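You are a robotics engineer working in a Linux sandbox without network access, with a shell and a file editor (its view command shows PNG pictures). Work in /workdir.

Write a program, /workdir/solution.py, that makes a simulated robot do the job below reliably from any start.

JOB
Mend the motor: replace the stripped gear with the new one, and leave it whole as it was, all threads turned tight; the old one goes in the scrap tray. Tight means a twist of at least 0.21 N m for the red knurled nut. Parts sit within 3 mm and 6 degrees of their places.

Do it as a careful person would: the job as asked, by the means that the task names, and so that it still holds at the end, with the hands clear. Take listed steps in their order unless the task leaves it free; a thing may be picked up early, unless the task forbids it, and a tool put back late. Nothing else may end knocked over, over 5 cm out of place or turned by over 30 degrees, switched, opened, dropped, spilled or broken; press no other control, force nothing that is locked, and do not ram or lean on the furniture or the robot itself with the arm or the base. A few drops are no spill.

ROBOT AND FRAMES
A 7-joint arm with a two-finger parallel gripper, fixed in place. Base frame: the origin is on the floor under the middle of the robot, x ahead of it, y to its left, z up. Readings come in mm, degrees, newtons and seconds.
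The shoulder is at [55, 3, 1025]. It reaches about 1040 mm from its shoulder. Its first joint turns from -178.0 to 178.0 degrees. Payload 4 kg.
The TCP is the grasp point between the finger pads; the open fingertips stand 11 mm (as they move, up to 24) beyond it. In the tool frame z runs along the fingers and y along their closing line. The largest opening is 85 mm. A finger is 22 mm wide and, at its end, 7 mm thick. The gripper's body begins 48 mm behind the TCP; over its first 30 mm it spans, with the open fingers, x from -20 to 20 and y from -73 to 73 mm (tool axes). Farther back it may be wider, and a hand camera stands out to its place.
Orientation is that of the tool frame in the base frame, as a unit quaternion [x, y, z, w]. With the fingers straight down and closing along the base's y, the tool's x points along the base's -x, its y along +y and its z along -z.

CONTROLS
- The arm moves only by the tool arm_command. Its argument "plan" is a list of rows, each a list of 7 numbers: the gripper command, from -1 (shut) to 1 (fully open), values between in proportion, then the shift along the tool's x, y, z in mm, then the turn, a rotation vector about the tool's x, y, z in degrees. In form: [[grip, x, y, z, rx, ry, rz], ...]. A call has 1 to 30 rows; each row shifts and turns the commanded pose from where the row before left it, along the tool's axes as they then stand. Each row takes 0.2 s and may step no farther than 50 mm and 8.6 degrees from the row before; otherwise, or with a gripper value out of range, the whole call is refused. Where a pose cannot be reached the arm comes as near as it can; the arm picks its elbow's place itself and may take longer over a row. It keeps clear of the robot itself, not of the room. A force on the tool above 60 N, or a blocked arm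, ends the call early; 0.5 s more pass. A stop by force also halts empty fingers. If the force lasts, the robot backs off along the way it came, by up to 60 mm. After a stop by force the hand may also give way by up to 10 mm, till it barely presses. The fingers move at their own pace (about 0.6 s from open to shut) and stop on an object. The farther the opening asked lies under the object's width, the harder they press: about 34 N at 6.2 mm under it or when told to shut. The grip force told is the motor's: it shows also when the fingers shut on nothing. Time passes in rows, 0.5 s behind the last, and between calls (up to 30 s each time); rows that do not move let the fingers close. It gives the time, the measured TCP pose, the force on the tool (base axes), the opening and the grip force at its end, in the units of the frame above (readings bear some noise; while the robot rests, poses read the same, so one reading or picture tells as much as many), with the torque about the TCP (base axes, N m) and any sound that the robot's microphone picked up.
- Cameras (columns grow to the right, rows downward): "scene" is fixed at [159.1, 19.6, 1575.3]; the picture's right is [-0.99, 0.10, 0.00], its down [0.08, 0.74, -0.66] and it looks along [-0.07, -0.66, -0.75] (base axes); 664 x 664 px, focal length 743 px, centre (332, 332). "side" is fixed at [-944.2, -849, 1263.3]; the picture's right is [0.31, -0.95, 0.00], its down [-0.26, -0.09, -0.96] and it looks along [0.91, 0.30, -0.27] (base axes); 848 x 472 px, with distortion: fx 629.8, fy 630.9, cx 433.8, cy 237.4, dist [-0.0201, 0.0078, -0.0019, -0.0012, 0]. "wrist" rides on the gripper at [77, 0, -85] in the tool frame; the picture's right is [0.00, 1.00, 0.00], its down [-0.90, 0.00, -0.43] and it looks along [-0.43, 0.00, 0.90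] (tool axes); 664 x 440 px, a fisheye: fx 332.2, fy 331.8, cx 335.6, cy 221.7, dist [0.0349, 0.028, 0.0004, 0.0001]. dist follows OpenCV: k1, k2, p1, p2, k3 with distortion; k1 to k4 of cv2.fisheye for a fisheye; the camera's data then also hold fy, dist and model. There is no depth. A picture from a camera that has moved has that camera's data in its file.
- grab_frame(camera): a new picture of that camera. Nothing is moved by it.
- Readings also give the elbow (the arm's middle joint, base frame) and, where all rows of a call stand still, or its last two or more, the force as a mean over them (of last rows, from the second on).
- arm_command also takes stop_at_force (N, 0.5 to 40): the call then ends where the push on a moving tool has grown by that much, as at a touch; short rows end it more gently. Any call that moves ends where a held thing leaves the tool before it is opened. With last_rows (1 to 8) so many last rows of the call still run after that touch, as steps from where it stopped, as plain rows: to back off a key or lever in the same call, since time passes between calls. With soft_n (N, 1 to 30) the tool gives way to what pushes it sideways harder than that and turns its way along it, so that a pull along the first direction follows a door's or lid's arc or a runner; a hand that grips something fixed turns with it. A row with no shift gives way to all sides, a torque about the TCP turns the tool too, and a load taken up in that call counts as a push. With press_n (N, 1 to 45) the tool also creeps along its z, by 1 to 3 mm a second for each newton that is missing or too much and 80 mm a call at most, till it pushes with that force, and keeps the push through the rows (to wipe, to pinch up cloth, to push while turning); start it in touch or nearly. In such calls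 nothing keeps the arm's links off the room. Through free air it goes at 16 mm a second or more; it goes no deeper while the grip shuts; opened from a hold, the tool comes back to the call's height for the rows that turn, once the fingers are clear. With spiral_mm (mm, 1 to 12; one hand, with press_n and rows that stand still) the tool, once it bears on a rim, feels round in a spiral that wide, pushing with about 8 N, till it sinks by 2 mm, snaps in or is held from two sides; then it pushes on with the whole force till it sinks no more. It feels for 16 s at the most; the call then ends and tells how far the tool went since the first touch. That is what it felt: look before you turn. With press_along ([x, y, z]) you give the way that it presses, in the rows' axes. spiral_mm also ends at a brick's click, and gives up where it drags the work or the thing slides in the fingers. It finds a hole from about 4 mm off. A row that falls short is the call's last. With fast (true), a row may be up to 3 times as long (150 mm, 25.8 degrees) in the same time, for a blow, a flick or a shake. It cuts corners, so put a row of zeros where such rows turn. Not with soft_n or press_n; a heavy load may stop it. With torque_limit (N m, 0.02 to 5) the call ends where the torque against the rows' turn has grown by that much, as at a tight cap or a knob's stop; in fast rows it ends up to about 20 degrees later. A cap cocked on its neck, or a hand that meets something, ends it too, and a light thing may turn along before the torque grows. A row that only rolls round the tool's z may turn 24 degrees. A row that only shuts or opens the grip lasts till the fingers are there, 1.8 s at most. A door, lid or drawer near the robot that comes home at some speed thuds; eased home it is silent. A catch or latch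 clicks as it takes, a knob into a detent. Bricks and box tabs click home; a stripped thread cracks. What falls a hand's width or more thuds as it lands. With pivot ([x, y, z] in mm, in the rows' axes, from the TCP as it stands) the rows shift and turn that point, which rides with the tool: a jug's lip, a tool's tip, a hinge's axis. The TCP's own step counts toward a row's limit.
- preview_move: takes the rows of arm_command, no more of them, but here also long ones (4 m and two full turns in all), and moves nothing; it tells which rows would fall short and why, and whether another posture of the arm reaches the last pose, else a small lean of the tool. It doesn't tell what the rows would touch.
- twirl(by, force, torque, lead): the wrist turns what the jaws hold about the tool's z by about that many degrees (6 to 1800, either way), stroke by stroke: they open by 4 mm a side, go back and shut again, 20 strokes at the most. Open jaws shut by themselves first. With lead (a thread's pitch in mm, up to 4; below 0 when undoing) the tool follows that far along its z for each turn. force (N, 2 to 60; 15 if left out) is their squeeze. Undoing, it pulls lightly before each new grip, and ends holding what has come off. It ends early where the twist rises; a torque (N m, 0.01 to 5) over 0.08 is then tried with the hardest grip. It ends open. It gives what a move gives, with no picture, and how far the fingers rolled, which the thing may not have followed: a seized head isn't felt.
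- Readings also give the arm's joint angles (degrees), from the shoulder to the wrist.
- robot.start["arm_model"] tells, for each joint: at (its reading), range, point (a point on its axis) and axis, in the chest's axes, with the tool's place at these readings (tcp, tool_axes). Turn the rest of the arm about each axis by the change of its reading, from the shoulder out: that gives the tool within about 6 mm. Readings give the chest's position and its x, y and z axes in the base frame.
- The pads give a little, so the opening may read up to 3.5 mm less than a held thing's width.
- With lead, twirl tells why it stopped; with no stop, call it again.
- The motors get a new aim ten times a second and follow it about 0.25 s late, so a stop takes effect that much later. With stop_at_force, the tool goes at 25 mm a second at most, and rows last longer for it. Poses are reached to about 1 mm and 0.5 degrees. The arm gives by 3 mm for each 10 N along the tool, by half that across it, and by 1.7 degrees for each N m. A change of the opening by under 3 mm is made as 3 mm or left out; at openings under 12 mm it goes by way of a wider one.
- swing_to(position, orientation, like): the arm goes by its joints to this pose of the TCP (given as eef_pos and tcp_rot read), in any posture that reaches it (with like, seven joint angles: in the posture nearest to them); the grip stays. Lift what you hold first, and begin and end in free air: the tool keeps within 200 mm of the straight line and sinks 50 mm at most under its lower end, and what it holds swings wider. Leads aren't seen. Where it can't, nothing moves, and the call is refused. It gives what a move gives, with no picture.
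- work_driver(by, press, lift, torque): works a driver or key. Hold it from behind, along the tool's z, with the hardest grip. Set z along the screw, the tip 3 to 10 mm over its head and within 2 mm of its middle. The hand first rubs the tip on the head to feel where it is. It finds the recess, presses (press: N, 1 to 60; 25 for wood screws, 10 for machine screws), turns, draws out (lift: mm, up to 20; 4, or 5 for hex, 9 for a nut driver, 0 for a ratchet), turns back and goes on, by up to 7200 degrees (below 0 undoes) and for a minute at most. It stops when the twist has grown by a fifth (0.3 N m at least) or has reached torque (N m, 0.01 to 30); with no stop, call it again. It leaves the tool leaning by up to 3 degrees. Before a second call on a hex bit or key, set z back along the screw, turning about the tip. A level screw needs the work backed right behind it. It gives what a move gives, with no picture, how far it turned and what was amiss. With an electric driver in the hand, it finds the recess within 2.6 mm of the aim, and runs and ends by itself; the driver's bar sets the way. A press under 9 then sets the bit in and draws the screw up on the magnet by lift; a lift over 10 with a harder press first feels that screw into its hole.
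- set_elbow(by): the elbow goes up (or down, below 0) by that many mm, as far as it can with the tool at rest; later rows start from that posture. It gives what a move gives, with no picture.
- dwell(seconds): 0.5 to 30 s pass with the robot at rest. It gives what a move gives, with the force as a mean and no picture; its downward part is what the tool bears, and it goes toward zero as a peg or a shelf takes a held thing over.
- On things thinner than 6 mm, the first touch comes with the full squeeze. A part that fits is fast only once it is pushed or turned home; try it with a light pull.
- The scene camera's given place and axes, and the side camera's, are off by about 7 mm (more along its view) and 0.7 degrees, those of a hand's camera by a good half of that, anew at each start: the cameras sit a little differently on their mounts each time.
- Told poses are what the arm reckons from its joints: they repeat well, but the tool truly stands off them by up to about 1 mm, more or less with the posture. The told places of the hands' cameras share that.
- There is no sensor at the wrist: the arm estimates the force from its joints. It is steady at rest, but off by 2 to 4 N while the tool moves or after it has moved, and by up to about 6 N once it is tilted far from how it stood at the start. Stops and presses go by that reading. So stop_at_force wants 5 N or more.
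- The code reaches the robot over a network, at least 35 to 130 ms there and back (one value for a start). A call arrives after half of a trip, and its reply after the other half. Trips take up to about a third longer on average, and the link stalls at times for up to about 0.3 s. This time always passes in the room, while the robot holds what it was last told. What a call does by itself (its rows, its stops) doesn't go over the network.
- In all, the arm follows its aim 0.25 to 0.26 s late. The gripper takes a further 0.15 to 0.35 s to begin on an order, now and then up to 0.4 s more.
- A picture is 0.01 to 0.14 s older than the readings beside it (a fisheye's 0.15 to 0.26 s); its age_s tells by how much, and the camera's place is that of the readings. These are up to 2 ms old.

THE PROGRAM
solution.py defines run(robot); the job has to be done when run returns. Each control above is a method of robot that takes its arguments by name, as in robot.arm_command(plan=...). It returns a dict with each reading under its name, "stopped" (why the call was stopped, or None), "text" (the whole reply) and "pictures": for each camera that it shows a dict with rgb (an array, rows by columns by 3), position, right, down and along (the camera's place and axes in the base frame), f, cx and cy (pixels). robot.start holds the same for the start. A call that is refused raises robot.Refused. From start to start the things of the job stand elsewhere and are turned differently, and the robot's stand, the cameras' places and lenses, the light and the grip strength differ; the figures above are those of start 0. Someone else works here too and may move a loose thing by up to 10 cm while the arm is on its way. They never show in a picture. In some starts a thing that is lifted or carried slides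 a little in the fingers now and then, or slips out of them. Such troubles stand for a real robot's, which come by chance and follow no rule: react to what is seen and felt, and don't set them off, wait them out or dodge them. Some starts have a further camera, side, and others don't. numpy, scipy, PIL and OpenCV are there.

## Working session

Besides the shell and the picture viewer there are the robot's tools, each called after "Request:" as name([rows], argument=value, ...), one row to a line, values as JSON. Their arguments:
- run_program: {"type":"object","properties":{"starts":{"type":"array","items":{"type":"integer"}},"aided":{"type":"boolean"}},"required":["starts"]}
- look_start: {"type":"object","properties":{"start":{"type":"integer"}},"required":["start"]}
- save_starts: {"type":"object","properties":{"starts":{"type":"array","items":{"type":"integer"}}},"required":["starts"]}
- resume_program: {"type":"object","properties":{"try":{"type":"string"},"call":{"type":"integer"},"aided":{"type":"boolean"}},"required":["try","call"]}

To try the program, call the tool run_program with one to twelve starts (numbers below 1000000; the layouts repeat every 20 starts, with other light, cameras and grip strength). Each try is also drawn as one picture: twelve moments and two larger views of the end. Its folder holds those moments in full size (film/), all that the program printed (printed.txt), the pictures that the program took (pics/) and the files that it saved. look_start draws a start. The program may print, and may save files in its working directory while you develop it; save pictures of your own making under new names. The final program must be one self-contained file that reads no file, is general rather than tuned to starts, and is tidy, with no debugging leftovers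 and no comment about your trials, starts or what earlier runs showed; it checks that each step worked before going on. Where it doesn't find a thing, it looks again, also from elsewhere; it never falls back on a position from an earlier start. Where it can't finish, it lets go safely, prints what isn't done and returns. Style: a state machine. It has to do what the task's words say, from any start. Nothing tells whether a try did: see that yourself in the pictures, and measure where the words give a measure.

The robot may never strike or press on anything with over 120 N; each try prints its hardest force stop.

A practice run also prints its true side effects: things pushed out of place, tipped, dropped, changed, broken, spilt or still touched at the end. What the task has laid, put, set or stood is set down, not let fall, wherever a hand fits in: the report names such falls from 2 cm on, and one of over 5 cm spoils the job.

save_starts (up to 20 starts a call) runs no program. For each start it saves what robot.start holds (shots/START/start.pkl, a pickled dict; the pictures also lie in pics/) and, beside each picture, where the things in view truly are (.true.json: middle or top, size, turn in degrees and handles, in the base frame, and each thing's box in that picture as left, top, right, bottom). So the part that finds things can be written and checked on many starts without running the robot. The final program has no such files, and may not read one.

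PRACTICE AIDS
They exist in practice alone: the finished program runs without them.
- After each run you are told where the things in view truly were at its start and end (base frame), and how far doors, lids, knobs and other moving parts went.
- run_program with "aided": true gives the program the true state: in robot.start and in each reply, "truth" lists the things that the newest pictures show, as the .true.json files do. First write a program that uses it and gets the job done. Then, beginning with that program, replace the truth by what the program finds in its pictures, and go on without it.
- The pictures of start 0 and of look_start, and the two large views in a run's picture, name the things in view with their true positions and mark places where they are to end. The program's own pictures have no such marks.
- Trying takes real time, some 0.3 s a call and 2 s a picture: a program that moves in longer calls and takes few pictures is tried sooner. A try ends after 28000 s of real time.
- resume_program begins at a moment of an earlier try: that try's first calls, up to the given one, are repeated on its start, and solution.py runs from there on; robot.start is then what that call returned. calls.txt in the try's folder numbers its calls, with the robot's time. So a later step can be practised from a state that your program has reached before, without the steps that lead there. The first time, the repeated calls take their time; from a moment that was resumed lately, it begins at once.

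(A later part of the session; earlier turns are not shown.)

Request:
resume_program(try="021_start114", call=336, aided=true)

```text
start 114: the program ran to its end; ended at 599 s after 29 calls; force stops 0; side effects: none; picture: runs/024_start114/film.png
truly, at the start (base frame, mm): new gear middle [451.0, -393.0, 748.0], turned 165.0 degrees; gear middle [418.0, -568.0, 812.0], turned -135.0 degrees; gear middle [456.0, -530.0, 812.0], turned -135.0 degrees; black retaining plate middle [421.0, -533.0, 828.0], turned -135.0 degrees; brass axle sleeve middle [426.0, -538.0, 844.0], turned -135.0 degrees; red knurled nut middle [426.0, -538.0, 859.0], turned -135.0 degrees; stripped gear middle [404.0, -516.0, 812.0], turned -135.0 degrees; scrap tray top [554.0, -439.0, 746.0], turned -135.0 degrees; scrap tray middle [554.0, -439.0, 756.0], turned -135.0 degrees
truly, at the end (base frame, mm): new gear middle [404.0, -517.0, 812.0], turned -179.0 degrees; gear middle [418.0, -568.0, 812.0], turned -135.0 degrees; gear middle [456.0, -530.0, 812.0], turned -135.0 degrees; black retaining plate middle [421.0, -533.0, 828.0], turned -135.0 degrees; brass axle sleeve middle [427.0, -539.0, 844.0], turned -153.0 degrees; red knurled nut middle [426.0, -538.0, 859.0], turned -153.0 degrees; stripped gear middle [553.0, -440.0, 752.0], turned -136.0 degrees; scrap tray top [554.0, -439.0, 746.0], turned -135.0 degrees; scrap tray middle [554.0, -439.0, 756.0], turned -135.0 degrees; leaflet middle [619.0, -713.0, 875.0], turned -134.0 degrees; green driver board middle [203.0, -738.0, 761.0], turned -45.0 degrees; red lead plug middle [671.0, -356.0, 748.0], turned -135.0 degrees; red rig lead middle [605.0, -239.0, 745.0]; red lead plug middle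 [722.0, -305.0, 748.0], turned -135.0 degrees; black interface board middle [141.0, -800.0, 761.0], turned -45.0 degrees; board rest middle [143.0, -802.0, 749.0], turned -135.0 degrees
free [(-150.0, -0.37), (-150.0, -0.31), (-150.0, -0.32), (-150.0, -0.34), (-150.0, -0.22), (-150.0, -0.34), (-150.0, -0.3), (-150.0, -0.24), (-150.0, -0.22), (-150.0, -0.4)] mean torque -0.30
gripped [(-150.0, -0.26), (-150.0, -0.16), (-150.0, 0.07), (-150.0, 0.0), (-151.0, 0.14), (-151.0, 0.26), (-151.0, 0.36), (-152.0, 0.48), (-152.0, 0.27), (-152.0, 0.13)] mean torque 0.21
```

Request:
resume_program(try="021_start110", call=319, aided=true)

```text
start 110: the program ran to its end; ended at 542 s after 29 calls; force stops 0; side effects: none; picture: runs/025_start110/film.png
truly, at the start (base frame, mm): new gear middle [36.0, -575.0, 748.0], turned -61.0 degrees; gear middle [206.0, -639.0, 812.0], turned -135.0 degrees; gear middle [244.0, -601.0, 812.0], turned -135.0 degrees; black retaining plate middle [209.0, -603.0, 828.0], turned -135.0 degrees; brass axle sleeve middle [214.0, -609.0, 844.0], turned -135.0 degrees; red knurled nut middle [214.0, -609.0, 859.0], turned -135.0 degrees; stripped gear middle [192.0, -587.0, 812.0], turned -135.0 degrees; scrap tray top [341.0, -510.0, 746.0], turned -135.0 degrees; red rig lead middle [393.0, -310.0, 745.0]; red lead plug middle [459.0, -426.0, 748.0], turned -135.0 degrees; red lead plug middle [510.0, -375.0, 748.0], turned -135.0 degrees; yellow rig lead middle [489.0, -215.0, 745.0]; yellow lead plug middle [554.0, -331.0, 748.0], turned -135.0 degrees; scrap tray middle [341.0, -510.0, 756.0], turned -135.0 degrees; yellow lead plug middle [605.0, -280.0, 748.0], turned -135.0 degrees
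truly, at the end (base frame, mm): new gear middle [192.0, -587.0, 812.0], turned -60.0 degrees; gear middle [206.0, -639.0, 812.0], turned -135.0 degrees; gear middle [244.0, -601.0, 812.0], turned -135.0 degrees; black retaining plate middle [209.0, -604.0, 828.0], turned -135.0 degrees; brass axle sleeve middle [215.0, -609.0, 844.0], turned -137.0 degrees; red knurled nut middle [214.0, -609.0, 859.0], turned 69.0 degrees; stripped gear middle [342.0, -509.0, 752.0], turned -136.0 degrees; scrap tray top [341.0, -510.0, 746.0], turned -135.0 degrees; scrap tray middle [341.0, -510.0, 756.0], turned -135.0 degrees; leaflet middle [378.0, -759.0, 875.0], turned -136.0 degrees; green driver board middle [-9.0, -808.0, 761.0], turned -45.0 degrees; red lead plug middle [459.0, -426.0, 748.0], turned -135.0 degrees; red rig lead middle [393.0, -310.0, 745.0]; red lead plug middle [510.0, -375.0, 748.0], turned -135.0 degrees; black interface board middle [-72.0, -870.0, 761.0], turned -45.0 degrees; board rest middle [-69.0, -873.0, 749.0], turned -135.0 degrees
free [(73.0, -0.12), (73.0, -0.13), (73.0, -0.22), (73.0, -0.19), (73.0, -0.3), (73.0, -0.26), (73.0, -0.27), (73.0, -0.29), (73.0, -0.26), (73.0, -0.27)] mean torque -0.26
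gripped [(73.0, 0.16), (73.0, 0.3), (72.0, 0.25), (72.0, 0.38), (71.0, 0.39), (70.0, 0.3), (70.0, 0.44), (70.0, 0.35), (69.0, 0.3), (69.0, 0.2)] mean torque 0.33
```

Request:
resume_program(try="020_start108", call=395, aided=true)

```text
start 108: the program ran to its end; ended at 648 s after 29 calls; force stops 0; side effects: none; picture: runs/026_start108/film.png
truly, at the start (base frame, mm): new gear middle [675.0, -378.0, 748.0], turned -86.0 degrees; gear middle [648.0, -256.0, 812.0], turned -90.0 degrees; gear middle [648.0, -202.0, 812.0], turned -90.0 degrees; black retaining plate middle [624.0, -229.0, 828.0], turned -90.0 degrees; brass axle sleeve middle [632.0, -229.0, 844.0], turned -90.0 degrees; red knurled nut middle [632.0, -229.0, 859.0], turned -90.0 degrees; stripped gear middle [601.0, -229.0, 812.0], turned -90.0 degrees; scrap tray top [652.0, -69.0, 746.0], turned -90.0 degrees; red rig lead middle [547.0, 109.0, 745.0]; yellow rig lead middle [547.0, 244.0, 745.0]; red lead plug middle [676.0, 145.0, 748.0], turned -90.0 degrees; yellow lead plug middle [676.0, 208.0, 748.0], turned -90.0 degrees; red lead plug middle [676.0, 73.0, 748.0], turned -90.0 degrees; yellow lead plug middle [676.0, 280.0, 748.0], turned -90.0 degrees; scrap tray middle [652.0, -69.0, 756.0], turned -90.0 degrees
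truly, at the end (base frame, mm): new gear middle [601.0, -229.0, 812.0], turned -75.0 degrees; gear middle [648.0, -256.0, 812.0], turned -90.0 degrees; gear middle [648.0, -202.0, 812.0], turned -90.0 degrees; black retaining plate middle [625.0, -229.0, 828.0], turned -90.0 degrees; brass axle sleeve middle [633.0, -229.0, 844.0], turned -91.0 degrees; red knurled nut middle [632.0, -229.0, 859.0], turned 120.0 degrees; stripped gear middle [652.0, -69.0, 752.0], turned -101.0 degrees; scrap tray top [652.0, -69.0, 746.0], turned -90.0 degrees; scrap tray middle [652.0, -69.0, 756.0], turned -90.0 degrees; leaflet middle [861.0, -229.0, 875.0], turned -94.0 degrees; green driver board middle [615.0, -528.0, 761.0], turned 0.0 degrees; red lead plug middle [676.0, 73.0, 748.0], turned -90.0 degrees; red rig lead middle [547.0, 109.0, 745.0]; red lead plug middle [676.0, 145.0, 748.0], turned -90.0 degrees; black interface board middle [615.0, -616.0, 761.0], turned 0.0 degrees; board rest middle [618.0, -616.0, 749.0], turned -90.0 degrees
free [(122.0, -0.21), (122.0, -0.23), (122.0, -0.11), (122.0, -0.12), (122.0, 0.0), (122.0, -0.06), (122.0, -0.05), (122.0, -0.2), (122.0, -0.06), (122.0, 0.0)] mean torque -0.07
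gripped [(122.0, 0.07), (122.0, 0.03), (122.0, 0.08), (121.0, 0.09), (121.0, 0.08), (121.0, 0.31), (121.0, 0.25), (120.0, 0.58), (120.0, 0.37), (120.0, 0.3)] mean torque 0.26
```

```bash
cd /workdir; cp solution.py dev/torque_probe.py; cp versions/final_v5.py solution.py; cmp solution.py runs/021_start119/solution.py && echo restored
```

```text
restored
```

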